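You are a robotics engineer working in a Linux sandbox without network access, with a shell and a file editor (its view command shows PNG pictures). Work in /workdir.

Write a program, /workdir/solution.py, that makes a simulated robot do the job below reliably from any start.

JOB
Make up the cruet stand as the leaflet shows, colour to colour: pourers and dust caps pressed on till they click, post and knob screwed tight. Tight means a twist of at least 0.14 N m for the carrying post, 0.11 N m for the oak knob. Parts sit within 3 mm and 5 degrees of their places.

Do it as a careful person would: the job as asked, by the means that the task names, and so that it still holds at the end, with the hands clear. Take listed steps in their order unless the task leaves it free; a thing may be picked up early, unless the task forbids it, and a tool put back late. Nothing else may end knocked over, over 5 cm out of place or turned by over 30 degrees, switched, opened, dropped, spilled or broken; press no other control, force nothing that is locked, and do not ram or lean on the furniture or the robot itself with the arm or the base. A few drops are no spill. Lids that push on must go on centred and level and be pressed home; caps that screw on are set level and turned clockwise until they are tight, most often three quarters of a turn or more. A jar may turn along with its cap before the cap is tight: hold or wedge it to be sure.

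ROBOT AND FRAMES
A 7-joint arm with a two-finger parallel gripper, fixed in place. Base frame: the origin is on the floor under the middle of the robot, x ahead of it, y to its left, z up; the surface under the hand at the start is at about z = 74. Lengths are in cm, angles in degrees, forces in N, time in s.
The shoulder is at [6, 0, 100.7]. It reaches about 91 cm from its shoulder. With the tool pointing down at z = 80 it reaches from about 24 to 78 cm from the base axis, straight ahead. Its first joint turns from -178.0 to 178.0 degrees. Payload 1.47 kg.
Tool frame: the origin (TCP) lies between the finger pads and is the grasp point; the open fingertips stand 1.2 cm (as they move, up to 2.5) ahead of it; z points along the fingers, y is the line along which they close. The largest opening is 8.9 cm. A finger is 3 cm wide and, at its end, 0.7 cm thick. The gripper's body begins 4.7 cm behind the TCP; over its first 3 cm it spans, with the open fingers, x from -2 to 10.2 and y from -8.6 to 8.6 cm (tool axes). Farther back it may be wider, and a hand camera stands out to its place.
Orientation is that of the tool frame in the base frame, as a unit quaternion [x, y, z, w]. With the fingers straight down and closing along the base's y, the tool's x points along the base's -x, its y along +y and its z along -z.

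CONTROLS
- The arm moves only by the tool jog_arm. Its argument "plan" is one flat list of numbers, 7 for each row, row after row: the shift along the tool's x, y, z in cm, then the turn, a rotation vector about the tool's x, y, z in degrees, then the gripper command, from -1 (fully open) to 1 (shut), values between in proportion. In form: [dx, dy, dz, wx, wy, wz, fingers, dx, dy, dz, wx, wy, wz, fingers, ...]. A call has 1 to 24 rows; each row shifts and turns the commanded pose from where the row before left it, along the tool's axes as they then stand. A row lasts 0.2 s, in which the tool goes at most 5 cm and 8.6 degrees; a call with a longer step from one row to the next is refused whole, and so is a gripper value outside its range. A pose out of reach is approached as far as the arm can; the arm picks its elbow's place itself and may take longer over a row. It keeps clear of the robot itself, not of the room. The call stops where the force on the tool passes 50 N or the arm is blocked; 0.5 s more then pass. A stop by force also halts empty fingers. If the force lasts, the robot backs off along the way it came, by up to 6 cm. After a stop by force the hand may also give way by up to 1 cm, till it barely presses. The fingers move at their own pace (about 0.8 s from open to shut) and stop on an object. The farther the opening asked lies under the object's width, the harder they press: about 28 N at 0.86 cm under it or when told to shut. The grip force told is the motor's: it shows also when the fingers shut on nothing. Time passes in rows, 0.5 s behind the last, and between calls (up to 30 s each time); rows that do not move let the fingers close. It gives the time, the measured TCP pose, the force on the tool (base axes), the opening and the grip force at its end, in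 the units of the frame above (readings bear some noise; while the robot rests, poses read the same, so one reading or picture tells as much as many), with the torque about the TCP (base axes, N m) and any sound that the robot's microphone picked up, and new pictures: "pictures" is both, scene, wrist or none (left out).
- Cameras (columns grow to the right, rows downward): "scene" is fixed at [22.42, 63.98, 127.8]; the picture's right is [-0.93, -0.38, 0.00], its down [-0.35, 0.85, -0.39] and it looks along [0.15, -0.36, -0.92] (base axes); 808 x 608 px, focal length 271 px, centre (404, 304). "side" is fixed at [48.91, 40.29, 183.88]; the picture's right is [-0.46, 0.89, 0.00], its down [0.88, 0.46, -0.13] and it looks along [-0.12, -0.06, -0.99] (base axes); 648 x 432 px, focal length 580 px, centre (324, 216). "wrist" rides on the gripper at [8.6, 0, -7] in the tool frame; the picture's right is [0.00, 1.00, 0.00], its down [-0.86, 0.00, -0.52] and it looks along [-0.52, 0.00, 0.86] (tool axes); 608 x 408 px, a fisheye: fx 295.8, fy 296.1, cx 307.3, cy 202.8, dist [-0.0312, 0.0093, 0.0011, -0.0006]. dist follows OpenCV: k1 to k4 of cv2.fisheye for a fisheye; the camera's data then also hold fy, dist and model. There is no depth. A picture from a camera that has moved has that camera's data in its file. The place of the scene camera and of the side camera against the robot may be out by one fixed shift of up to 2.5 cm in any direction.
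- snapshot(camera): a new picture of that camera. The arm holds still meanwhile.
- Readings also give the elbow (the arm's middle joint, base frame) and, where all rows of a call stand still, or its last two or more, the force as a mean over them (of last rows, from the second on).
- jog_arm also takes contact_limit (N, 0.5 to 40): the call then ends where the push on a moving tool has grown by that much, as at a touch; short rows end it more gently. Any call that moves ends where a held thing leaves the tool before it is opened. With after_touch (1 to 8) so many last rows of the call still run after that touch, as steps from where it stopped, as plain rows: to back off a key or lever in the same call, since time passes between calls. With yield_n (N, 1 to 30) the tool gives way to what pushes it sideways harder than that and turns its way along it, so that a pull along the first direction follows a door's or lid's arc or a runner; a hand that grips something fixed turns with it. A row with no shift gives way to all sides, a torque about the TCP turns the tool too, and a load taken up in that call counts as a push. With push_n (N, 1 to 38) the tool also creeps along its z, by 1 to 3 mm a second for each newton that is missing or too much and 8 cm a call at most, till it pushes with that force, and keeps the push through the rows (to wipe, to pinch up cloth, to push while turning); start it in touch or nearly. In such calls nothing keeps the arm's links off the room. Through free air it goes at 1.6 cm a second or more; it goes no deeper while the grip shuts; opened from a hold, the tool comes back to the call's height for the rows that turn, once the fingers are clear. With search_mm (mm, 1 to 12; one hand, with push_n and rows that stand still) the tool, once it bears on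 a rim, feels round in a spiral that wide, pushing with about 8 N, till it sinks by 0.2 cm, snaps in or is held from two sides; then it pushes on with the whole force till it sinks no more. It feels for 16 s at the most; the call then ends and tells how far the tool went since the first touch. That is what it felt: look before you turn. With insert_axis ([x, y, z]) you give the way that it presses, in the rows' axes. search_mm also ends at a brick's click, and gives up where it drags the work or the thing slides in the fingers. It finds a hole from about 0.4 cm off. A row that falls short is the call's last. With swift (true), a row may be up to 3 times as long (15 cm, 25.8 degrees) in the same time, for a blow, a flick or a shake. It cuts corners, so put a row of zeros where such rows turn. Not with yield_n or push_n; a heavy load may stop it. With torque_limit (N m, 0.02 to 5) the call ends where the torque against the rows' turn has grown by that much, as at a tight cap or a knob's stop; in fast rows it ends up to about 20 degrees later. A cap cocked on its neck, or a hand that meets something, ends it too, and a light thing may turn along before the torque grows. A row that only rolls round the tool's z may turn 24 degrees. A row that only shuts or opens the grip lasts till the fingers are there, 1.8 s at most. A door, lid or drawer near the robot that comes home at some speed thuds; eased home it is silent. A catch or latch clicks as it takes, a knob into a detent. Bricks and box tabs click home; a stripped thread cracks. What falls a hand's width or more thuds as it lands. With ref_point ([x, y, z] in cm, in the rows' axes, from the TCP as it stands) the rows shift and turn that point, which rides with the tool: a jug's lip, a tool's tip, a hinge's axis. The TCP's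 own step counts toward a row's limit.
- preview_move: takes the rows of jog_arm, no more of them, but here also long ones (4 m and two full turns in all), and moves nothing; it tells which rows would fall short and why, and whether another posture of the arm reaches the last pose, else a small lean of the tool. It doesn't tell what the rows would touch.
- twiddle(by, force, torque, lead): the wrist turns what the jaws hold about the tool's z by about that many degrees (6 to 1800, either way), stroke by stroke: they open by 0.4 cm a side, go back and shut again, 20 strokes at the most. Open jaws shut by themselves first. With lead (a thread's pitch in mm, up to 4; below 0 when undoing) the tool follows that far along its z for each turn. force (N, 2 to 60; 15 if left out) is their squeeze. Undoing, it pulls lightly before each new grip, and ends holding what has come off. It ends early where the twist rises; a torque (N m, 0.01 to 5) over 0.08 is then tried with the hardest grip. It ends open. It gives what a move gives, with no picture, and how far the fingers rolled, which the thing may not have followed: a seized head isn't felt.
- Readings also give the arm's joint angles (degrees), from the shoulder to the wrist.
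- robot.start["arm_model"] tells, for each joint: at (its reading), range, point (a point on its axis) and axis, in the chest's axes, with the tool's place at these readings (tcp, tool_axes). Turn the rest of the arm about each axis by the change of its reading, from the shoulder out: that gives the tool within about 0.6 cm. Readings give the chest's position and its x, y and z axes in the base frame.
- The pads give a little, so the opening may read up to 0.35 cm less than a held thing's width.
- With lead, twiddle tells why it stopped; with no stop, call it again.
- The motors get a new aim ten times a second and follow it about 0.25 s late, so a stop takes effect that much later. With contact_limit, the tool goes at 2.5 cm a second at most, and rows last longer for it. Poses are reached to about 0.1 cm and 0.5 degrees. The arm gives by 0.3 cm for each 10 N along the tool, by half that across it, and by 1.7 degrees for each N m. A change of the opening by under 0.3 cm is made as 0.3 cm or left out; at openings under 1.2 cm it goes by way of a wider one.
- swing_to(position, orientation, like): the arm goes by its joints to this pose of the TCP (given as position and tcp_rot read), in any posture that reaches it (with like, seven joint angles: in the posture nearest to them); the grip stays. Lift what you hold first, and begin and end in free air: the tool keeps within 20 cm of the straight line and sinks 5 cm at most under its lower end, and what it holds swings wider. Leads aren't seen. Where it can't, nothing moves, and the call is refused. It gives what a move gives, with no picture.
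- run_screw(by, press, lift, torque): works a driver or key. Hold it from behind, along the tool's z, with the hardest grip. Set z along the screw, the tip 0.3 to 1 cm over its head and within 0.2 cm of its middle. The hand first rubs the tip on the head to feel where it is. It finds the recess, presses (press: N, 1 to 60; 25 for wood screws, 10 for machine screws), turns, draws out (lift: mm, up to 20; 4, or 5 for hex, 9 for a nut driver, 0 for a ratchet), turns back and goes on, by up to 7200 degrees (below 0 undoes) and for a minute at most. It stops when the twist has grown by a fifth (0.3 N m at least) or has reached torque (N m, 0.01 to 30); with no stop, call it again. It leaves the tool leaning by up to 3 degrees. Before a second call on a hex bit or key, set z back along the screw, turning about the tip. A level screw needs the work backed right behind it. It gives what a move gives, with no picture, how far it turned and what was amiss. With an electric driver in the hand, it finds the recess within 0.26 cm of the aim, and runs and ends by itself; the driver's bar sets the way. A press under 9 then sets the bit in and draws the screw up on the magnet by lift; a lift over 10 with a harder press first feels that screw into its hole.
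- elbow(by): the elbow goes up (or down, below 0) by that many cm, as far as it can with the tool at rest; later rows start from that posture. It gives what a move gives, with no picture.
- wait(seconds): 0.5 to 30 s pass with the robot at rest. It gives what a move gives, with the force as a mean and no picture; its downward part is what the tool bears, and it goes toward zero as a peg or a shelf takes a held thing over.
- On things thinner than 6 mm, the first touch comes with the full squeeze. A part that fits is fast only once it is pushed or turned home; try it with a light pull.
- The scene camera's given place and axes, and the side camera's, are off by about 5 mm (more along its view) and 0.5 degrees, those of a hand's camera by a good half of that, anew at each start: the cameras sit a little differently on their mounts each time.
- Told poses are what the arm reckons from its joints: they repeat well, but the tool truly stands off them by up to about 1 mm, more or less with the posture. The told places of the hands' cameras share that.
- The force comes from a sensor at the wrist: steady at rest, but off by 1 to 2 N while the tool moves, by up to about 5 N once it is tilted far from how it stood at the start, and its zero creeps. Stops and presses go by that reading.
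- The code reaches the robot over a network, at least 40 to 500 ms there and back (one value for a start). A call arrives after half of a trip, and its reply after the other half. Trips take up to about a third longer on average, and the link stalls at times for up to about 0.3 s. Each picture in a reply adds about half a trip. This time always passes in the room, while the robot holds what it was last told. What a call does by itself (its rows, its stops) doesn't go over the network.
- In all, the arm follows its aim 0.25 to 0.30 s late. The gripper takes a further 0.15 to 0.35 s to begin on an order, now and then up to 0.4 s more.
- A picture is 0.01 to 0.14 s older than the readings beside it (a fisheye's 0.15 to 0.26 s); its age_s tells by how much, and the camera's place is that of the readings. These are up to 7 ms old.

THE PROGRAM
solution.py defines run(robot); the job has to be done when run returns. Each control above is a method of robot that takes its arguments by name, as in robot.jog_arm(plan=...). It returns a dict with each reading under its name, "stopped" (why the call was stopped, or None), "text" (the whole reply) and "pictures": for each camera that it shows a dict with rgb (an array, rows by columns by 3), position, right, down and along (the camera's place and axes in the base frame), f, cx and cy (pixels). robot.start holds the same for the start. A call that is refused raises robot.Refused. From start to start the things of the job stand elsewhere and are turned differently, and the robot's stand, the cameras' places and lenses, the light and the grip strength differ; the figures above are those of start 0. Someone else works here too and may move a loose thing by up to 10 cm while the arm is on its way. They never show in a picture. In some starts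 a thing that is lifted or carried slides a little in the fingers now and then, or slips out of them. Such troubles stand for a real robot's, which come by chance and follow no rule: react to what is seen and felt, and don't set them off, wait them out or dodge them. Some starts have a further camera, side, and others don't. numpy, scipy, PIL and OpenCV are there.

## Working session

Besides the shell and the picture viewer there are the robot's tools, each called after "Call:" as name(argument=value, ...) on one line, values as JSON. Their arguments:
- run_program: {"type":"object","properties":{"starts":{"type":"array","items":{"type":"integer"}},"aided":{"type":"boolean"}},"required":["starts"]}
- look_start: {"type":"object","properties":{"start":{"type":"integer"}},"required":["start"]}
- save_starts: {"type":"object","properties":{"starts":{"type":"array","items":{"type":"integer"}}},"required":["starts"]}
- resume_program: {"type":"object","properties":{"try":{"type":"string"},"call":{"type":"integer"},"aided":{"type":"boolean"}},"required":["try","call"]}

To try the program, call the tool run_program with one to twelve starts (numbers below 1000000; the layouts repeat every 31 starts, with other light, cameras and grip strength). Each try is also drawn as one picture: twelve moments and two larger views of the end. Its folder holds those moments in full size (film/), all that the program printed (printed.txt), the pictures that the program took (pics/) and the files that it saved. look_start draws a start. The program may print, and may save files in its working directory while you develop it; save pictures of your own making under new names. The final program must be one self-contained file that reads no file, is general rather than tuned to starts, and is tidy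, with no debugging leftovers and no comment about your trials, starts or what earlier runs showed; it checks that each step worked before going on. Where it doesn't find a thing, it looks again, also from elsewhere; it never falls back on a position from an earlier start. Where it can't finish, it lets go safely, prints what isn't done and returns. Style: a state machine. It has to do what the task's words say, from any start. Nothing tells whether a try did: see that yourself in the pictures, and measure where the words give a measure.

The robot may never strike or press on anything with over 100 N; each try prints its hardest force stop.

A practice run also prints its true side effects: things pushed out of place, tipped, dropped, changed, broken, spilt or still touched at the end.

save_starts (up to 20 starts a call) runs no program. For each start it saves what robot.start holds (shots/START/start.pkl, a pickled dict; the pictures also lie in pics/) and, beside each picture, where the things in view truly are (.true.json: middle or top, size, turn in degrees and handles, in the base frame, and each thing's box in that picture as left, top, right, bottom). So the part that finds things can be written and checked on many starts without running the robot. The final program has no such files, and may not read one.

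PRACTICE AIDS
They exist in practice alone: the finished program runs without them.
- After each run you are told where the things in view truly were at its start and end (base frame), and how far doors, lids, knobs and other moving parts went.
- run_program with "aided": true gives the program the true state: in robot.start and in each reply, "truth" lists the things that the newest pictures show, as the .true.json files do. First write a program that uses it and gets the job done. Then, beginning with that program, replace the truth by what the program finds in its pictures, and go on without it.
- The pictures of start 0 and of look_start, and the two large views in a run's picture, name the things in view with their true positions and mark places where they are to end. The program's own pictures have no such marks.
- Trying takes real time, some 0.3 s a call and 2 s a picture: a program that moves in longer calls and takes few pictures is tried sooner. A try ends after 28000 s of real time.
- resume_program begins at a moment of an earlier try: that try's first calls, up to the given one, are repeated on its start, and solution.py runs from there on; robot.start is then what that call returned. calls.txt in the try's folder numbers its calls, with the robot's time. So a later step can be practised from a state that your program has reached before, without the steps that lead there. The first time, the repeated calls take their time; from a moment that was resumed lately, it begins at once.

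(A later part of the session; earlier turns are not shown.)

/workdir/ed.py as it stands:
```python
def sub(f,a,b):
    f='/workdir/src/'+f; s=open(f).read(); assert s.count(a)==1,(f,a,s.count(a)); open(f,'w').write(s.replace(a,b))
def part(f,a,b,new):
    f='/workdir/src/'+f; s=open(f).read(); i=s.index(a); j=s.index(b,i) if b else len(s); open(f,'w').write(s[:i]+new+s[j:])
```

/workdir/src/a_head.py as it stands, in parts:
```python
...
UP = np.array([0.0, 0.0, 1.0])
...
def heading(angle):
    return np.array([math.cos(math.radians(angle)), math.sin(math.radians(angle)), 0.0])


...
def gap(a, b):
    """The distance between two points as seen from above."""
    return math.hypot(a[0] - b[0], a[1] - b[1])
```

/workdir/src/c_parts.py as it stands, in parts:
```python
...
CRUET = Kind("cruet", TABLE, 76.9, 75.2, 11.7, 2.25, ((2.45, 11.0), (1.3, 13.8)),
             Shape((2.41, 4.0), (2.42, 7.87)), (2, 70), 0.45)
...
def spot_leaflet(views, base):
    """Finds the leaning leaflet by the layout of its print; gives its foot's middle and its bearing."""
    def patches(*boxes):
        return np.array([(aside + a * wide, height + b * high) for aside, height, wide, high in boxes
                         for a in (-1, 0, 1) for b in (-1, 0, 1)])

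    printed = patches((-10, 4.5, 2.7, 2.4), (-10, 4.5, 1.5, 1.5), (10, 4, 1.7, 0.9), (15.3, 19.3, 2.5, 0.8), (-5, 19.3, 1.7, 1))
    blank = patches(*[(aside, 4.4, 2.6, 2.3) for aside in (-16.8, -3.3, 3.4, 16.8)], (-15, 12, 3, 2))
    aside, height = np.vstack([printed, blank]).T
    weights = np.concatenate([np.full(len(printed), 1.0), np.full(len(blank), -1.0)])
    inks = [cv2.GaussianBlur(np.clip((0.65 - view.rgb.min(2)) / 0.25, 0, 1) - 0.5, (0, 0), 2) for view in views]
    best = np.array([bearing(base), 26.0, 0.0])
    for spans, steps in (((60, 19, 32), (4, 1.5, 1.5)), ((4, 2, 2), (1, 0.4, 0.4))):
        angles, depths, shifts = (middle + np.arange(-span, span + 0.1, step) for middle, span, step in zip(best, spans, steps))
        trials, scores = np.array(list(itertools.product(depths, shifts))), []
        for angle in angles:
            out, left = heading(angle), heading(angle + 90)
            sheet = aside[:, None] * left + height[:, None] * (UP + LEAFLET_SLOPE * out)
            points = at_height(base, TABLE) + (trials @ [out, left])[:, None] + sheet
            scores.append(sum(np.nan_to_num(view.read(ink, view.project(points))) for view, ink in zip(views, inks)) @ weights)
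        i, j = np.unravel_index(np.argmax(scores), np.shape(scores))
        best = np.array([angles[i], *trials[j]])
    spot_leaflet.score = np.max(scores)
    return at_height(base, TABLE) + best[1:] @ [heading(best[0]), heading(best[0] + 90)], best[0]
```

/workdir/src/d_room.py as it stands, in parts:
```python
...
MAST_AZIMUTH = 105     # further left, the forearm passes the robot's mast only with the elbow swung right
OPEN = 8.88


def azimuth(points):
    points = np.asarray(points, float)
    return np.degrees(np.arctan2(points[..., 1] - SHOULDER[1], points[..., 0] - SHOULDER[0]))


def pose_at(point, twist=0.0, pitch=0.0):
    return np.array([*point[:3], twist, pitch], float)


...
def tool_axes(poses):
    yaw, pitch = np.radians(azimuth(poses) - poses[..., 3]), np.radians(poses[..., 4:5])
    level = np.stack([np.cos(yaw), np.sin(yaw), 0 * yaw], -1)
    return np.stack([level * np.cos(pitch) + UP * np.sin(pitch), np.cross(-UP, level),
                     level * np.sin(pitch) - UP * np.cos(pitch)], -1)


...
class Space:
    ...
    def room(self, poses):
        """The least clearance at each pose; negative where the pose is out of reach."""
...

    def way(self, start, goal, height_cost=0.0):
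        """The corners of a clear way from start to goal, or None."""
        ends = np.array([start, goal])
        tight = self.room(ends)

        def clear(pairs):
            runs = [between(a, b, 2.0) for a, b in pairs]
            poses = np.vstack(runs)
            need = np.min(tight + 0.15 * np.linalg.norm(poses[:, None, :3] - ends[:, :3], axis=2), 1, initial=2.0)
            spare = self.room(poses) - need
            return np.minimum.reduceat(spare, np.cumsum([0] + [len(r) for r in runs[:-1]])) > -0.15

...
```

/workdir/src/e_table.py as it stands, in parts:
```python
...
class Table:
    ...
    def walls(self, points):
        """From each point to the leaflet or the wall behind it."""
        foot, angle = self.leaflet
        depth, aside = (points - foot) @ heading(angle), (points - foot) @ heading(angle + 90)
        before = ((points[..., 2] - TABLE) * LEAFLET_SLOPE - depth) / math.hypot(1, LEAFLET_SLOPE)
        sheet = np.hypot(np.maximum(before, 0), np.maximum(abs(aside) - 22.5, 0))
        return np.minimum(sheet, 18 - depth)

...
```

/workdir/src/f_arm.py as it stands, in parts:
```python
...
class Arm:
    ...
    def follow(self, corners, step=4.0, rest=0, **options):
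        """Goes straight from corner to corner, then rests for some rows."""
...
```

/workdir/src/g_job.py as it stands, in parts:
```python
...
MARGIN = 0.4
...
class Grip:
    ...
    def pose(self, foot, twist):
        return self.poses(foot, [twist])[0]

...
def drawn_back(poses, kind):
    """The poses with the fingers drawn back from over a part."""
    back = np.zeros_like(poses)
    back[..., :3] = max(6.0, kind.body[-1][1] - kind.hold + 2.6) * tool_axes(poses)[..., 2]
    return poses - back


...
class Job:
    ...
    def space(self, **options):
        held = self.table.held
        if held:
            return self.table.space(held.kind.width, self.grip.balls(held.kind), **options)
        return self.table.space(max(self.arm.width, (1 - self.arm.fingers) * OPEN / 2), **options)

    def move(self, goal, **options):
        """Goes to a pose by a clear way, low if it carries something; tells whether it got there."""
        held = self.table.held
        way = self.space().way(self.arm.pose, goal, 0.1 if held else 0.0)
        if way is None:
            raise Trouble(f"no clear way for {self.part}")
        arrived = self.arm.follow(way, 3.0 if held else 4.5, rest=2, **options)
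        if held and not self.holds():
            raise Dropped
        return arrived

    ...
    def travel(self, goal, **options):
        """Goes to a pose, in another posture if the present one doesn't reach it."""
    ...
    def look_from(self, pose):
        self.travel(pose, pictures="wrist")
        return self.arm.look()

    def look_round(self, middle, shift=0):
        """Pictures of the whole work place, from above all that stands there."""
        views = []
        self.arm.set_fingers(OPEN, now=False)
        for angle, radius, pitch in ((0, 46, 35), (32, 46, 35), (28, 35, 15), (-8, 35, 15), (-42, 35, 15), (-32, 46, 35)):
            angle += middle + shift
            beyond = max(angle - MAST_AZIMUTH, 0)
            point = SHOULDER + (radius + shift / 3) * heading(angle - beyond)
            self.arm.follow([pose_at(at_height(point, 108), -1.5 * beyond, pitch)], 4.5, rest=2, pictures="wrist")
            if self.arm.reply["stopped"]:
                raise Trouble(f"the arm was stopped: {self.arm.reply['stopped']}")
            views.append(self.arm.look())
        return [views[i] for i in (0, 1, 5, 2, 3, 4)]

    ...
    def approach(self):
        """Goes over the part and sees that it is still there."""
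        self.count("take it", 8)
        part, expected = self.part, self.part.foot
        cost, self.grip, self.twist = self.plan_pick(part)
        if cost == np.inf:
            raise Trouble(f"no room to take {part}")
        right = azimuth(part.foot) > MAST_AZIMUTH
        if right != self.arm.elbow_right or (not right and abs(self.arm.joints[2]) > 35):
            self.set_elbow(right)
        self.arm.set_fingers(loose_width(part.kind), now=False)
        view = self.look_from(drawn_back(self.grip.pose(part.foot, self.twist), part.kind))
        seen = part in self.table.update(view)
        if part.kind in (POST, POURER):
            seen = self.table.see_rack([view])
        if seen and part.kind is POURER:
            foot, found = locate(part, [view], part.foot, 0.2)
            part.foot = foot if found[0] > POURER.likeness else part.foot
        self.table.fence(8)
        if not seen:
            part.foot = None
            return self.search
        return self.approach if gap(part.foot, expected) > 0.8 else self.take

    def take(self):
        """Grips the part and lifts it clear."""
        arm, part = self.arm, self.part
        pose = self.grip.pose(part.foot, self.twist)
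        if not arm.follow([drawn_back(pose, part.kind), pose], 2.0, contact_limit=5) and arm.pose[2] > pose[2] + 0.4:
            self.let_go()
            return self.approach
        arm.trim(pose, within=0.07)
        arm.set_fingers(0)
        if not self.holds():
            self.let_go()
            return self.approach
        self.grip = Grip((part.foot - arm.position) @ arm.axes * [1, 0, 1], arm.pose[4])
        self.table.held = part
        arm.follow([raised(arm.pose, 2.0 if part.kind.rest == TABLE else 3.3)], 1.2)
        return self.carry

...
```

View /workdir/tmp/a.png

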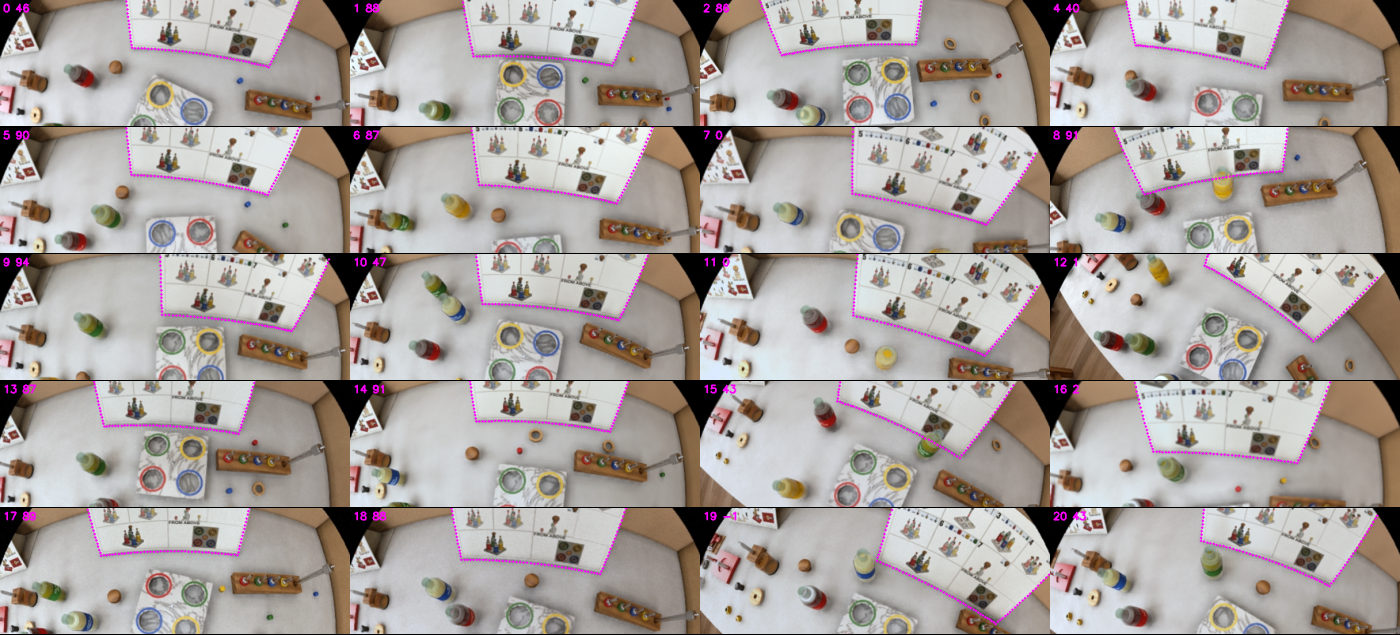

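```bash
cd /workdir && python - <<'EOF'
from ed import *
sub('c_parts.py','    spot_leaflet.score = np.max(scores)\n','')
sub('e_table.py','abs(aside) - 22.5','abs(aside) - 21.5')
sub('d_room.py','''    def way(self, start, goal, height_cost=0.0):
        """The corners of a clear way from start to goal, or None."""''','''    def way(self, start, goal, height_cost=0.0, margin=2.0):
        """The corners of a way from start to goal that keeps this margin, except near its ends; or None."""''')
sub('d_room.py','''            need = np.min(tight + 0.15 * np.linalg.norm(poses[:, None, :3] - ends[:, :3], axis=2), 1, initial=2.0)
''','''            from_ends = np.linalg.norm(poses[:, None, :3] - ends[:, :3], axis=2)
            need = np.min(tight + 0.04 * margin ** 2 * from_ends, 1, initial=margin)
''')
sub('d_room.py','OPEN = 8.88\n','OPEN = 8.88\nCAMERA = np.array([8.6, 0.0, -7.0])\n')
sub('g_job.py','''        way = self.space().way(self.arm.pose, goal, 0.1 if held else 0.0)
        if way is None:''','''        ways = (self.space().way(self.arm.pose, goal, 0.1 if held else 0.0, margin) for margin in (2.0, 1.0, 0.5))
        way = next(filter(None, ways), None)
        if way is None:''')
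sub('g_job.py','''    def look_round(self''','''    def vantage(self, pose):
        """This pose, or one nearby from which the camera sees a cruet's label and not only its top."""
        back = -heading(azimuth(pose) - pose[3])
        poses = np.array([pose_at(pose[:3] + shift * back + up * UP, *pose[3:]) for up in (0, 4, 10) for shift in range(0, 15, 2)])
        eyes = poses[:, :3] + tool_axes(poses) @ CAMERA
        good = (np.linalg.norm((eyes - self.part.foot)[:, :2], axis=1) > 5.5) & (self.space().room(poses) > MARGIN)
        return poses[good.argmax()] if self.part.kind is CRUET else pose

    def look_round(self''')
sub('g_job.py','''self.look_from(drawn_back(self.grip.pose(part.foot, self.twist), part.kind))''','''self.look_from(self.vantage(drawn_back(self.grip.pose(part.foot, self.twist), part.kind)))''')
sub('g_job.py','''        if not arm.follow([drawn_back(pose, part.kind), pose], 2.0, contact_limit=5)''','''        if gap(arm.pose, drawn_back(pose, part.kind)) > 1.2:
            self.travel(drawn_back(pose, part.kind))
        if not arm.follow([drawn_back(pose, part.kind), pose], 2.0, contact_limit=5)''')
EOF
./build.sh dbg.py; grep -h -B1 -A3 'left the tool' runs/014_start[12]/log.txt | cut -c1-330
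```

```text
1260 solution.py
t649.3 take>carry cap (yellow) q3 8 n3 w 1.47 g 27.9 F [-0.6, -0.1, -0.2] foot [39.23 71.19 75.99] err [-0.03 -0.09  0.01] tilt 0
t655.6 carry>lost cap (yellow) q3 21 n2 w 0.0 g 22.6 F [-0.8, -0.4, -0.4] foot [ 1.58 62.81 96.35] err [ 14.82  -1.01 -22.55] tilt 90 !! aim [ 8.87 -9.87] tw -10.0 <!! stopped in row 10: the held thing left the tool; the commanded pose is now the measured one [21.61, 66.12, 93.15] [-0.5, -0.3, -0.3]> <thud !! F-0.3 z93.15>
t655.6 lost>search cap (yellow) q3 21 n0 
t675.0 search>choose cap (yellow) q3 -8 n10 
t675.0 choose>search cap (yellow) q3 -8 n0 
--
t308.7 take>carry collar (green) q3 10 n3 w 4.0 g 27.6 F [0.2, 0.0, 0.3] foot [33.15 42.15 76.05] err [0.05 0.05 0.05] tilt 0
t315.6 carry>lost collar (green) q3 28 n2 w 0.0 g 22.2 F [-0.5, -0.1, -0.2] foot [ 7.74 62.6  90.96] err [ 9.36 -0.2  -4.56] tilt 0 !! aim [ 9.34 -0.3 ] tw -20.0 <!! stopped in row 5: the held thing left the tool; the commanded pose is now the measured one [21.89, 36.77, 78.6] [0.1, -0.4, -0.1]>
t315.6 lost>search collar (green) q3 28 n0 
t333.5 search>choose collar (green) q3 10 n8 
t338.0 approach>take collar (green) q3 10 n1 pitch 0 twist -30.0 foot [29.73 40.7  74.  ] err [-0.03  0.1   0.  ] tilt 0
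```

Call:
run_program(starts=[21,22,23,24,25,26,27,28,29,30,12,17], aided=true)

```text
start 21: the program ran to its end; ended at 910 s after 296 calls; force stops 0; side effects: none; picture: runs/020_start21/film.png
truly, at the start (base frame, cm): marble cruet base middle [3.9, 56.5, 76.1], turned -5.0 degrees; olive oil cruet middle [-16.7, 67.2, 80.9], turned 133.0 degrees; cork drip collar middle [34.4, 36.6, 74.5], turned 167.0 degrees; sunflower oil cruet middle [-13.0, 34.5, 80.9], turned 77.0 degrees; cork drip collar middle [28.0, 45.0, 74.5], turned 14.0 degrees; wine vinegar cruet middle [-4.5, 36.3, 80.9], turned 105.0 degrees; cork drip collar middle [18.8, 48.6, 74.5], turned -12.0 degrees; rice vinegar cruet middle [-13.0, 42.8, 80.9], turned 34.0 degrees; cork drip collar middle [15.6, 41.2, 74.5], turned 100.0 degrees; carrying post middle [42.8, 62.5, 84.7], turned -90.0 degrees; green pourer middle [28.5, 62.7, 79.0], turned 0.0 degrees; green dust cap middle [19.8, 56.2, 74.9], turned 116.0 degrees; yellow pourer middle [37.5, 62.6, 79.0], turned 0.0 degrees; yellow dust cap middle [56.5, 52.5, 74.9], turned -88.0 degrees; red pourer middle [24.0, 62.7, 79.0], turned 0.0 degrees; red dust cap middle [32.3, 76.4, 74.9], turned -93.0 degrees
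truly, at the end (base frame, cm): marble cruet base middle [3.9, 56.5, 76.1], turned -5.0 degrees; olive oil cruet middle [-0.5, 61.6, 82.1], turned 130.0 degrees; cork drip collar middle [-0.5, 61.6, 86.9], turned -150.0 degrees; sunflower oil cruet middle [8.9, 60.9, 82.1], turned 25.0 degrees; cork drip collar middle [8.9, 60.9, 86.9], turned 29.0 degrees; wine vinegar cruet middle [-1.1, 52.3, 82.1], turned 76.0 degrees; cork drip collar middle [-1.1, 52.3, 86.9], turned 21.0 degrees; rice vinegar cruet middle [8.3, 51.4, 82.1], turned 8.0 degrees; cork drip collar middle [8.2, 51.5, 86.9], turned 111.0 degrees; carrying post middle [3.9, 56.5, 87.0], turned -66.0 degrees; green pourer middle [-0.5, 61.6, 90.8], turned 94.0 degrees; green dust cap middle [-0.5, 61.6, 93.9], turned 137.0 degrees; yellow pourer middle [8.9, 60.9, 90.8], turned 63.0 degrees; yellow dust cap middle [8.9, 60.9, 93.9], turned -47.0 degrees; red pourer middle [-1.1, 52.3, 90.8], turned -7.0 degrees; red dust cap middle [-1.1, 52.3, 93.9], turned -66.0 degrees

start 22: the program ran to its end; ended at 708 s after 262 calls; force stops 0; side effects: none; picture: runs/020_start22/film.png
truly, at the start (base frame, cm): marble cruet base middle [7.8, 51.2, 76.1], turned -3.0 degrees; olive oil cruet middle [5.2, 34.0, 80.9], turned 150.0 degrees; cork drip collar middle [18.6, 31.5, 74.5], turned 12.0 degrees; sunflower oil cruet middle [-20.2, 45.5, 80.9], turned 115.0 degrees; cork drip collar middle [51.2, 55.3, 74.5], turned 136.0 degrees; wine vinegar cruet middle [-6.8, 31.3, 80.9], turned 83.0 degrees; cork drip collar middle [54.5, 43.6, 74.5], turned -179.0 degrees; rice vinegar cruet middle [-18.8, 57.1, 80.9], turned -140.0 degrees; cork drip collar middle [26.8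, 34.6, 74.5], turned -6.0 degrees; carrying post middle [42.3, 57.5, 84.7], turned -90.0 degrees; green pourer middle [28.0, 57.5, 79.0], turned 0.0 degrees; green dust cap middle [27.7, 72.8, 74.9], turned 168.0 degrees; yellow pourer middle [37.0, 57.5, 79.0], turned 0.0 degrees; yellow dust cap middle [-9.2, 48.0, 74.9], turned -132.0 degrees; red pourer middle [23.5, 57.5, 79.0], turned 0.0 degrees; red dust cap middle [26.6, 65.2, 74.9], turned -7.0 degrees
truly, at the end (base frame, cm): marble cruet base middle [7.8, 51.2, 76.1], turned -3.0 degrees; olive oil cruet middle [3.3, 56.1, 82.1], turned 151.0 degrees; cork drip collar middle [12.2, 46.3, 86.9], turned 26.0 degrees; sunflower oil cruet middle [12.8, 55.7, 82.1], turned 65.0 degrees; cork drip collar middle [12.8, 55.7, 86.9], turned 168.0 degrees; wine vinegar cruet middle [2.9, 46.8, 82.1], turned 55.0 degrees; cork drip collar middle [3.3, 56.0, 86.9], turned -128.0 degrees; rice vinegar cruet middle [12.2, 46.3, 82.1], turned -170.0 degrees; cork drip collar middle [2.9, 46.7, 86.9], turned 19.0 degrees; carrying post middle [7.8, 51.2, 87.0], turned -58.0 degrees; green pourer middle [3.3, 56.1, 90.8], turned 104.0 degrees; green dust cap middle [3.3, 56.1, 94.1], turned 170.0 degrees; yellow pourer middle [12.8, 55.7, 90.8], turned 71.0 degrees; yellow dust cap middle [12.8, 55.7, 93.9], turned -157.0 degrees; red pourer middle [2.9, 46.8, 90.8], turned 0.0 degrees; red dust cap middle [2.9, 46.8, 93.9], turned 15.0 degrees
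Stopping: the base is gone
Not done: cap (green)
Not done: knob

start 23: the program ran to its end; ended at 903 s after 270 calls; force stops 0; side effects: none; picture: runs/020_start23/film.png
truly, at the start (base frame, cm): marble cruet base middle [32.4, 37.9, 76.1], turned -123.0 degrees; olive oil cruet middle [9.8, 56.0, 80.9], turned -90.0 degrees; cork drip collar middle [53.3, 46.1, 74.5], turned -17.0 degrees; sunflower oil cruet middle [39.6, 55.5, 80.9], turned 33.0 degrees; cork drip collar middle [54.1, 23.5, 74.5], turned 127.0 degrees; wine vinegar cruet middle [24.5, 51.8, 80.9], turned 75.0 degrees; cork drip collar middle [76.0, 34.7, 74.5], turned 136.0 degrees; rice vinegar cruet middle [34.1, 61.0, 80.9], turned 146.0 degrees; cork drip collar middle [47.1, 26.0, 74.5], turned -19.0 degrees; carrying post middle [70.7, 18.5, 84.7], turned -146.0 degrees; green pourer middle [62.7, 30.3, 79.0], turned -56.0 degrees; green dust cap middle [60.4, 12.6, 74.9], turned -108.0 degrees; yellow pourer middle [67.8, 22.8, 79.0], turned -56.0 degrees; yellow dust cap middle [37.2, 20.7, 74.9], turned -133.0 degrees; red pourer middle [60.1, 34.0, 79.0], turned -56.0 degrees; red dust cap middle [60.3, -0.1, 74.9], turned -114.0 degrees
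truly, at the end (base frame, cm): marble cruet base middle [32.4, 37.9, 76.1], turned -123.0 degrees; olive oil cruet middle [39.0, 39.4, 82.1], turned -137.0 degrees; cork drip collar middle [31.0, 44.4, 86.9], turned 38.0 degrees; sunflower oil cruet middle [33.9, 31.5, 82.1], turned 22.0 degrees; cork drip collar middle [25.9, 36.5, 86.9], turned -168.0 degrees; wine vinegar cruet middle [31.0, 44.5, 82.1], turned 66.0 degrees; cork drip collar middle [39.0, 39.3, 86.9], turned -105.0 degrees; rice vinegar cruet middle [26.0, 36.6, 82.1], turned 132.0 degrees; cork drip collar middle [34.0, 31.4, 86.9], turned -4.0 degrees; carrying post middle [32.4, 37.9, 87.0], turned -102.0 degrees; green pourer middle [39.0, 39.4, 90.8], turned 36.0 degrees; green dust cap middle [39.0, 39.4, 93.9], turned -70.0 degrees; yellow pourer middle [33.9, 31.5, 90.8], turned -29.0 degrees; yellow dust cap middle [33.9, 31.5, 93.9], turned -119.0 degrees; red pourer middle [31.0, 44.5, 90.8], turned -28.0 degrees; red dust cap middle [31.0, 44.5, 93.9], turned -53.0 degrees

start 24: the program ran to its end; ended at 907 s after 290 calls; force stops 0; side effects: none; picture: runs/020_start24/film.png
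truly, at the start (base frame, cm): marble cruet base middle [32.3, 50.8, 76.1], turned 39.0 degrees; olive oil cruet middle [38.3, 65.4, 80.9], turned 152.0 degrees; cork drip collar middle [45.6, 33.0, 74.5], turned -100.0 degrees; sunflower oil cruet middle [24.0, 37.6, 80.9], turned 172.0 degrees; cork drip collar middle [38.8, 28.7, 74.5], turned -41.0 degrees; wine vinegar cruet middle [2.5, 67.1, 80.9], turned 131.0 degrees; cork drip collar middle [74.4, 11.1, 74.5], turned 107.0 degrees; rice vinegar cruet middle [8.9, 50.1, 80.9], turned -163.0 degrees; cork drip collar middle [59.1, 16.9, 74.5], turned -85.0 degrees; carrying post middle [65.0, 25.8, 84.7], turned -133.0 degrees; green pourer middle [54.5, 35.5, 79.0], turned -43.0 degrees; green dust cap middle [38.5, 20.4, 74.9], turned 165.0 degrees; yellow pourer middle [61.1, 29.4, 79.0], turned -43.0 degrees; yellow dust cap middle [71.0, 46.2, 74.9], turned 110.0 degrees; red pourer middle [51.2, 38.5, 79.0], turned -43.0 degrees; red dust cap middle [53.9, 1.3, 74.9], turned 97.0 degrees
truly, at the end (base frame, cm): marble cruet base middle [32.3, 50.8, 76.1], turned 39.0 degrees; olive oil cruet middle [25.6, 51.6, 82.1], turned 127.0 degrees; cork drip collar middle [38.8, 50.3, 86.9], turned -153.0 degrees; sunflower oil cruet middle [32.9, 57.5, 82.1], turned 172.0 degrees; cork drip collar middle [31.6, 44.1, 86.9], turned -32.0 degrees; wine vinegar cruet middle [31.6, 44.2, 82.1], turned 88.0 degrees; cork drip collar middle [25.7, 51.6, 86.9], turned -112.0 degrees; rice vinegar cruet middle [38.8, 50.2, 82.1], turned 137.0 degrees; cork drip collar middle [33.0, 57.5, 86.9], turned -38.0 degrees; carrying post middle [32.3, 50.8, 87.0], turned -94.0 degrees; green pourer middle [25.6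, 51.6, 90.8], turned -50.0 degrees; green dust cap middle [25.6, 51.6, 93.9], turned 172.0 degrees; yellow pourer middle [32.9, 57.5, 90.8], turned 64.0 degrees; yellow dust cap middle [32.9, 57.5, 93.9], turned 140.0 degrees; red pourer middle [31.6, 44.2, 90.8], turned 48.0 degrees; red dust cap middle [31.6, 44.2, 93.9], turned 156.0 degrees

start 25: the program ran to its end; ended at 914 s after 279 calls; force stops 0; side effects: none; picture: runs/020_start25/film.png
truly, at the start (base frame, cm): marble cruet base middle [2.6, 62.9, 76.1], turned 94.0 degrees; olive oil cruet middle [-12.6, 61.5, 80.9], turned 71.0 degrees; cork drip collar middle [4.2, 35.8, 74.5], turned -160.0 degrees; sunflower oil cruet middle [-11.0, 48.5, 80.9], turned -107.0 degrees; cork drip collar middle [51.7, 40.2, 74.5], turned 47.0 degrees; wine vinegar cruet middle [0.5, 43.4, 80.9], turned -109.0 degrees; cork drip collar middle [20.5, 41.8, 74.5], turned 131.0 degrees; rice vinegar cruet middle [-12.6, 70.1, 80.9], turned 61.0 degrees; cork drip collar middle [24.0, 51.9, 74.5], turned 85.0 degrees; carrying post middle [45.3, 66.3, 84.7], turned -83.0 degrees; green pourer middle [31.1, 64.5, 79.0], turned 7.0 degrees; green dust cap middle [20.2, 67.2, 74.9], turned 2.0 degrees; yellow pourer middle [40.0, 65.6, 79.0], turned 7.0 degrees; yellow dust cap middle [17.9, 50.3, 74.9], turned 0.0 degrees; red pourer middle [26.6, 64.0, 79.0], turned 7.0 degrees; red dust cap middle [35.3, 47.5, 74.9], turned 50.0 degrees
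truly, at the end (base frame, cm): marble cruet base middle [2.6, 62.9, 76.1], turned 94.0 degrees; olive oil cruet middle [-1.8, 58.0, 82.1], turned 52.0 degrees; cork drip collar middle [-2.4, 67.3, 86.9], turned -154.0 degrees; sunflower oil cruet middle [-2.5, 67.3, 82.1], turned -119.0 degrees; cork drip collar middle [-1.8, 58.0, 86.9], turned 94.0 degrees; wine vinegar cruet middle [7.6, 58.6, 82.1], turned -118.0 degrees; cork drip collar middle [7.5, 58.6, 86.9], turned 140.0 degrees; rice vinegar cruet middle [6.9, 68.0, 82.1], turned 25.0 degrees; cork drip collar middle [6.9, 68.1, 86.9], turned 114.0 degrees; carrying post middle [2.6, 62.9, 87.0], turned -54.0 degrees; green pourer middle [-1.8, 58.0, 90.8], turned 76.0 degrees; green dust cap middle [-1.8, 58.0, 93.9], turned 102.0 degrees; yellow pourer middle [-2.5, 67.3, 90.8], turned 42.0 degrees; yellow dust cap middle [-2.5, 67.3, 93.9], turned 21.0 degrees; red pourer middle [7.6, 58.6, 90.8], turned 23.0 degrees; red dust cap middle [7.6, 58.6, 93.9], turned 80.0 degrees

start 26: the program ran to its end; ended at 694 s after 255 calls; force stops 0; side effects: none; picture: runs/020_start26/film.png
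truly, at the start (base frame, cm): marble cruet base middle [4.3, 49.2, 76.1], turned 57.0 degrees; olive oil cruet middle [-23.6, 62.3, 80.9], turned -82.0 degrees; cork drip collar middle [8.2, 31.1, 74.5], turned -50.0 degrees; sunflower oil cruet middle [-16.2, 57.1, 80.9], turned 95.0 degrees; cork drip collar middle [40.3, 46.5, 74.5], turned 162.0 degrees; wine vinegar cruet middle [-5.5, 31.6, 80.9], turned -100.0 degrees; cork drip collar middle [25.1, 37.5, 74.5], turned 93.0 degrees; rice vinegar cruet middle [-23.3, 36.5, 80.9], turned -174.0 degrees; cork drip collar middle [48.3, 40.3, 74.5], turned 137.0 degrees; carrying post middle [46.3, 58.0, 84.7], turned -92.0 degrees; green pourer middle [32.0, 58.6, 79.0], turned -2.0 degrees; green dust cap middle [30.7, 40.1, 74.9], turned 116.0 degrees; yellow pourer middle [41.0, 58.2, 79.0], turned -2.0 degrees; yellow dust cap middle [54.8, 36.4, 74.9], turned 96.0 degrees; red pourer middle [27.5, 58.8, 79.0], turned -2.0 degrees; red dust cap middle [40.9, 37.8, 74.9], turned -15.0 degrees
truly, at the end (base frame, cm): marble cruet base middle [4.3, 49.1, 76.1], turned 58.0 degrees; olive oil cruet middle [-2.1, 47.8, 82.1], turned -147.0 degrees; cork drip collar middle [10.7, 50.7, 86.9], turned -60.0 degrees; sunflower oil cruet middle [2.8, 55.5, 82.1], turned 84.0 degrees; cork drip collar middle [2.8, 55.5, 86.9], turned -156.0 degrees; wine vinegar cruet middle [5.7, 42.7, 82.1], turned -118.0 degrees; cork drip collar middle [5.8, 42.7, 86.9], turned 171.0 degrees; rice vinegar cruet middle [10.8, 50.7, 82.1], turned 102.0 degrees; cork drip collar middle [-2.2, 47.8, 86.9], turned -137.0 degrees; carrying post middle [4.3, 49.1, 87.0], turned -53.0 degrees; green pourer middle [-2.1, 47.8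, 90.8], turned 32.0 degrees; green dust cap middle [30.7, 40.1, 74.9], turned 116.0 degrees; yellow pourer middle [2.8, 55.5, 90.8], turned 98.0 degrees; yellow dust cap middle [-15.3, 56.3, 74.9], turned 69.0 degrees; red pourer middle [5.7, 42.7, 90.8], turned 69.0 degrees; red dust cap middle [5.7, 42.7, 93.9], turned 28.0 degrees
Stopping: no click
Not done: cap (blue)
Not done: cap (yellow)
Not done: cap (green)
Not done: knob

start 27: the program ran to its end; ended at 877 s after 259 calls; force stops 0; side effects: none; picture: runs/020_start27/film.png
truly, at the start (base frame, cm): marble cruet base middle [42.6, 5.8, 76.1], turned -173.0 degrees; olive oil cruet middle [49.3, 32.6, 80.9], turned 7.0 degrees; cork drip collar middle [38.0, -21.6, 74.5], turned 16.0 degrees; sunflower oil cruet middle [46.0, 22.5, 80.9], turned 70.0 degrees; cork drip collar middle [32.6, -9.6, 74.5], turned -142.0 degrees; wine vinegar cruet middle [36.1, 22.7, 80.9], turned -89.0 degrees; cork drip collar middle [46.7, -20.0, 74.5], turned -57.0 degrees; rice vinegar cruet middle [30.7, 40.0, 80.9], turned 21.0 degrees; cork drip collar middle [55.3, -38.8, 74.5], turned -103.0 degrees; carrying post middle [57.0, -27.8, 84.7], turned -179.0 degrees; green pourer middle [56.8, -13.5, 79.0], turned -89.0 degrees; green dust cap middle [32.9, -17.6, 74.9], turned -142.0 degrees; yellow pourer middle [56.9, -22.5, 79.0], turned -89.0 degrees; yellow dust cap middle [72.8, -14.4, 74.9], turned 30.0 degrees; red pourer middle [56.7, -9.0, 79.0], turned -89.0 degrees; red dust cap middle [58.5, 5.1, 74.9], turned 151.0 degrees
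truly, at the end (base frame, cm): marble cruet base middle [42.6, 5.8, 76.1], turned -173.0 degrees; olive oil cruet middle [47.9, 1.8, 82.1], turned -38.0 degrees; cork drip collar middle [38.5, 0.5, 86.9], turned 57.0 degrees; sunflower oil cruet middle [38.6, 0.6, 82.1], turned 41.0 degrees; cork drip collar middle [37.4, 9.9, 86.9], turned -84.0 degrees; wine vinegar cruet middle [46.8, 11.1, 82.1], turned -111.0 degrees; cork drip collar middle [46.7, 11.0, 86.9], turned 0.0 degrees; rice vinegar cruet middle [37.3, 9.9, 82.1], turned -30.0 degrees; cork drip collar middle [47.9, 1.7, 86.9], turned -73.0 degrees; carrying post middle [42.6, 5.8, 87.0], turned -149.0 degrees; green pourer middle [47.9, 1.8, 90.8], turned -13.0 degrees; green dust cap middle [47.9, 1.8, 93.9], turned -107.0 degrees; yellow pourer middle [38.6, 0.6, 90.8], turned -65.0 degrees; yellow dust cap middle [38.6, 0.6, 93.9], turned 42.0 degrees; red pourer middle [46.8, 11.1, 90.8], turned -66.0 degrees; red dust cap middle [46.8, 11.1, 93.9], turned 161.0 degrees

start 28: the program ran to its end; ended at 861 s after 263 calls; force stops 0; side effects: none; picture: runs/020_start28/film.png
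truly, at the start (base frame, cm): marble cruet base middle [47.5, 6.5, 76.1], turned -164.0 degrees; olive oil cruet middle [31.4, 12.9, 80.9], turned -45.0 degrees; cork drip collar middle [41.5, -37.0, 74.5], turned -162.0 degrees; sunflower oil cruet middle [63.2, 9.7, 80.9], turned -169.0 degrees; cork drip collar middle [31.3, 1.6, 74.5], turned 35.0 degrees; wine vinegar cruet middle [34.6, 31.2, 80.9], turned 38.0 degrees; cork drip collar middle [43.4, -12.7, 74.5], turned -152.0 degrees; rice vinegar cruet middle [49.2, 34.2, 80.9], turned 99.0 degrees; cork drip collar middle [31.8, -35.7, 74.5], turned -62.0 degrees; carrying post middle [55.6, -30.5, 84.7], turned 174.0 degrees; green pourer middle [57.2, -16.3, 79.0], turned -96.0 degrees; green dust cap middle [44.0, -22.2, 74.9], turned 127.0 degrees; yellow pourer middle [56.2, -25.3, 79.0], turned -96.0 degrees; yellow dust cap middle [42.7, -28.9, 74.9], turned 33.0 degrees; red pourer middle [57.7, -11.8, 79.0], turned -96.0 degrees; red dust cap middle [64.0, -33.7, 74.9], turned -162.0 degrees
truly, at the end (base frame, cm): marble cruet base middle [47.5, 6.5, 76.1], turned -164.0 degrees; olive oil cruet middle [53.4, 3.3, 82.1], turned -68.0 degrees; cork drip collar middle [44.3, 0.6, 86.9], turned -115.0 degrees; sunflower oil cruet middle [44.3, 0.7, 82.1], turned -177.0 degrees; cork drip collar middle [50.6, 12.3, 86.9], turned 111.0 degrees; wine vinegar cruet middle [50.7, 12.4, 82.1], turned 6.0 degrees; cork drip collar middle [41.8, 9.7, 86.9], turned -119.0 degrees; rice vinegar cruet middle [41.8, 9.7, 82.1], turned 76.0 degrees; cork drip collar middle [53.3, 3.4, 86.9], turned -14.0 degrees; carrying post middle [47.5, 6.5, 87.0], turned -148.0 degrees; green pourer middle [53.4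, 3.3, 90.8], turned 5.0 degrees; green dust cap middle [53.4, 3.3, 93.9], turned 161.0 degrees; yellow pourer middle [44.3, 0.7, 90.8], turned -69.0 degrees; yellow dust cap middle [44.3, 0.7, 93.9], turned 73.0 degrees; red pourer middle [50.7, 12.4, 90.8], turned -68.0 degrees; red dust cap middle [50.7, 12.4, 93.9], turned -116.0 degrees

start 29: the program ran to its end; ended at 975 s after 287 calls; force stops 0; side effects: none; picture: runs/020_start29/film.png
truly, at the start (base frame, cm): marble cruet base middle [50.5, 9.8, 76.1], turned -89.0 degrees; olive oil cruet middle [40.3, 42.0, 80.9], turned -157.0 degrees; cork drip collar middle [32.8, 6.5, 74.5], turned 93.0 degrees; sunflower oil cruet middle [55.6, 44.8, 80.9], turned -55.0 degrees; cork drip collar middle [35.7, -19.9, 74.5], turned -22.0 degrees; wine vinegar cruet middle [43.0, 32.3, 80.9], turned -156.0 degrees; cork drip collar middle [41.9, -27.0, 74.5], turned 21.0 degrees; rice vinegar cruet middle [44.3, 23.4, 80.9], turned -72.0 degrees; cork drip collar middle [31.8, -39.1, 74.5], turned -115.0 degrees; carrying post middle [60.0, -28.2, 84.7], turned 177.0 degrees; green pourer middle [60.8, -13.9, 79.0], turned -93.0 degrees; green dust cap middle [36.5, -28.9, 74.9], turned 146.0 degrees; yellow pourer middle [60.3, -22.9, 79.0], turned -93.0 degrees; yellow dust cap middle [54.1, -8.5, 74.9], turned 8.0 degrees; red pourer middle [61.1, -9.4, 79.0], turned -93.0 degrees; red dust cap middle [52.2, -3.9, 74.9], turned 43.0 degrees
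truly, at the end (base frame, cm): marble cruet base middle [50.5, 9.8, 76.1], turned -89.0 degrees; olive oil cruet middle [55.3, 14.6, 82.1], turned 169.0 degrees; cork drip collar middle [45.9, 4.9, 86.9], turned 46.0 degrees; sunflower oil cruet middle [55.3, 5.1, 82.1], turned -115.0 degrees; cork drip collar middle [45.8, 14.5, 86.9], turned 13.0 degrees; wine vinegar cruet middle [45.9, 14.5, 82.1], turned 154.0 degrees; cork drip collar middle [55.3, 5.1, 86.9], turned 24.0 degrees; rice vinegar cruet middle [45.9, 5.0, 82.1], turned -96.0 degrees; cork drip collar middle [55.4, 14.6, 86.9], turned -74.0 degrees; carrying post middle [50.5, 9.8, 87.0], turned -145.0 degrees; green pourer middle [55.3, 14.6, 90.8], turned 17.0 degrees; green dust cap middle [55.3, 14.6, 93.9], turned -153.0 degrees; yellow pourer middle [55.3, 5.1, 90.8], turned -14.0 degrees; yellow dust cap middle [55.3, 5.1, 93.9], turned 24.0 degrees; red pourer middle [45.9, 14.5, 90.8], turned -93.0 degrees; red dust cap middle [45.9, 14.5, 93.9], turned 108.0 degrees

start 30: the program ran to its end; ended at 897 s after 273 calls; force stops 0; side effects: none; picture: runs/020_start30/film.png
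truly, at the start (base frame, cm): marble cruet base middle [45.0, 49.3, 76.1], turned 138.0 degrees; olive oil cruet middle [17.6, 67.0, 80.9], turned -35.0 degrees; cork drip collar middle [26.8, 46.2, 74.5], turned -30.0 degrees; sunflower oil cruet middle [30.2, 65.0, 80.9], turned 17.0 degrees; cork drip collar middle [62.3, 23.8, 74.5], turned -143.0 degrees; wine vinegar cruet middle [15.7, 53.8, 80.9], turned 71.0 degrees; cork drip collar middle [53.6, 12.5, 74.5], turned -146.0 degrees; rice vinegar cruet middle [50.3, 63.6, 80.9], turned -63.0 degrees; cork drip collar middle [58.8, 6.6, 74.5], turned 127.0 degrees; carrying post middle [71.2, 26.0, 84.7], turned -140.0 degrees; green pourer middle [62.0, 36.9, 79.0], turned -50.0 degrees; green dust cap middle [83.3, 27.0, 74.9], turned 79.0 degrees; yellow pourer middle [67.8, 30.0, 79.0], turned -50.0 degrees; yellow dust cap middle [44.8, 20.8, 74.9], turned 96.0 degrees; red pourer middle [59.1, 40.3, 79.0], turned -50.0 degrees; red dust cap middle [56.4, 17.7, 74.9], turned -46.0 degrees
truly, at the end (base frame, cm): marble cruet base middle [45.0, 49.3, 76.1], turned 138.0 degrees; olive oil cruet middle [45.3, 42.7, 82.1], turned -68.0 degrees; cork drip collar middle [44.6, 55.9, 86.9], turned -61.0 degrees; sunflower oil cruet middle [38.4, 49.0, 82.1], turned -6.0 degrees; cork drip collar middle [51.6, 49.7, 86.9], turned -128.0 degrees; wine vinegar cruet middle [51.6, 49.7, 82.1], turned 18.0 degrees; cork drip collar middle [38.3, 49.0, 86.9], turned -134.0 degrees; rice vinegar cruet middle [44.5, 55.9, 82.1], turned -152.0 degrees; cork drip collar middle [45.4, 42.7, 86.9], turned -172.0 degrees; carrying post middle [45.0, 49.3, 87.0], turned -105.0 degrees; green pourer middle [45.3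, 42.7, 90.8], turned 53.0 degrees; green dust cap middle [45.3, 42.7, 93.9], turned 107.0 degrees; yellow pourer middle [38.4, 49.0, 90.8], turned 30.0 degrees; yellow dust cap middle [38.4, 49.0, 93.9], turned 114.0 degrees; red pourer middle [51.6, 49.7, 90.8], turned -59.0 degrees; red dust cap middle [51.6, 49.7, 93.9], turned -18.0 degrees

start 12: the program ran to its end; ended at 981 s after 297 calls; force stops 0; side effects: none; picture: runs/020_start12/film.png
truly, at the start (base frame, cm): marble cruet base middle [50.6, 36.4, 76.1], turned -76.0 degrees; olive oil cruet middle [38.3, 52.9, 80.9], turned 99.0 degrees; cork drip collar middle [39.5, -7.1, 74.5], turned -100.0 degrees; sunflower oil cruet middle [57.2, 66.1, 80.9], turned 106.0 degrees; cork drip collar middle [30.8, 24.0, 74.5], turned 45.0 degrees; wine vinegar cruet middle [32.9, 62.4, 80.9], turned 126.0 degrees; cork drip collar middle [31.1, 10.8, 74.5], turned -86.0 degrees; rice vinegar cruet middle [35.1, 41.0, 80.9], turned 170.0 degrees; cork drip collar middle [72.7, 2.0, 74.5], turned 178.0 degrees; carrying post middle [54.3, -1.0, 84.7], turned 164.0 degrees; green pourer middle [58.2, 12.7, 79.0], turned -106.0 degrees; green dust cap middle [48.4, 19.4, 74.9], turned 57.0 degrees; yellow pourer middle [55.7, 4.1, 79.0], turned -106.0 degrees; yellow dust cap middle [37.0, 27.8, 74.9], turned 4.0 degrees; red pourer middle [59.4, 17.1, 79.0], turned -106.0 degrees; red dust cap middle [39.0, 10.1, 74.9], turned 92.0 degrees
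truly, at the end (base frame, cm): marble cruet base middle [50.6, 36.4, 76.1], turned -76.0 degrees; olive oil cruet middle [53.9, 42.0, 82.1], turned 81.0 degrees; cork drip collar middle [53.9, 42.0, 86.9], turned -47.0 degrees; sunflower oil cruet middle [56.2, 33.0, 82.1], turned 118.0 degrees; cork drip collar middle [47.2, 30.7, 86.9], turned 34.0 degrees; wine vinegar cruet middle [45.0, 39.8, 82.1], turned 65.0 degrees; cork drip collar middle [45.0, 39.8, 86.9], turned -103.0 degrees; rice vinegar cruet middle [47.2, 30.7, 82.1], turned 136.0 degrees; cork drip collar middle [56.2, 33.0, 86.9], turned 169.0 degrees; carrying post middle [50.6, 36.4, 87.0], turned -157.0 degrees; green pourer middle [53.9, 42.0, 90.8], turned -74.0 degrees; green dust cap middle [53.9, 42.0, 93.9], turned 73.0 degrees; yellow pourer middle [56.2, 33.0, 90.8], turned -98.0 degrees; yellow dust cap middle [56.2, 33.0, 93.9], turned -64.0 degrees; red pourer middle [45.0, 39.8, 90.8], turned -118.0 degrees; red dust cap middle [45.0, 39.8, 93.9], turned 90.0 degrees

start 17: the program ran to its end; ended at 934 s after 301 calls; force stops 0; side effects: none; picture: runs/020_start17/film.png
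truly, at the start (base frame, cm): marble cruet base middle [5.7, 55.7, 76.1], turned -104.0 degrees; olive oil cruet middle [-30.1, 61.0, 80.9], turned 118.0 degrees; cork drip collar middle [12.5, 40.7, 74.5], turned -124.0 degrees; sunflower oil cruet middle [-19.2, 40.9, 80.9], turned 7.0 degrees; cork drip collar middle [30.1, 46.2, 74.5], turned -172.0 degrees; wine vinegar cruet middle [-34.9, 47.9, 80.9], turned -139.0 degrees; cork drip collar middle [37.2, 45.3, 74.5], turned 40.0 degrees; rice vinegar cruet middle [-17.5, 52.0, 80.9], turned -103.0 degrees; cork drip collar middle [32.6, 35.5, 74.5], turned 120.0 degrees; carrying post middle [43.6, 63.8, 84.7], turned -87.0 degrees; green pourer middle [29.4, 63.0, 79.0], turned 3.0 degrees; green dust cap middle [33.9, 53.4, 74.9], turned 7.0 degrees; yellow pourer middle [38.4, 63.5, 79.0], turned 3.0 degrees; yellow dust cap middle [19.2, 61.0, 74.9], turned 155.0 degrees; red pourer middle [24.9, 62.8, 79.0], turned 3.0 degrees; red dust cap middle [46.5, 43.8, 74.9], turned -67.0 degrees
truly, at the end (base frame, cm): marble cruet base middle [5.7, 55.7, 76.1], turned -104.0 degrees; olive oil cruet middle [11.4, 59.1, 82.1], turned 36.0 degrees; cork drip collar middle [-0.1, 52.4, 86.9], turned -119.0 degrees; sunflower oil cruet middle [9.1, 50.0, 82.1], turned -29.0 degrees; cork drip collar middle [2.4, 61.3, 86.9], turned -101.0 degrees; wine vinegar cruet middle [2.4, 61.3, 82.1], turned -176.0 degrees; cork drip collar middle [9.1, 50.0, 86.9], turned 55.0 degrees; rice vinegar cruet middle [-0.1, 52.3, 82.1], turned -150.0 degrees; cork drip collar middle [11.5, 59.1, 86.9], turned 122.0 degrees; carrying post middle [5.7, 55.7, 87.0], turned -56.0 degrees; green pourer middle [11.4, 59.1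, 90.8], turned 9.0 degrees; green dust cap middle [11.4, 59.1, 93.9], turned 19.0 degrees; yellow pourer middle [9.1, 50.0, 90.8], turned 27.0 degrees; yellow dust cap middle [9.1, 50.0, 93.9], turned 164.0 degrees; red pourer middle [2.4, 61.3, 90.8], turned 94.0 degrees; red dust cap middle [2.4, 61.3, 93.9], turned -20.0 degrees
```

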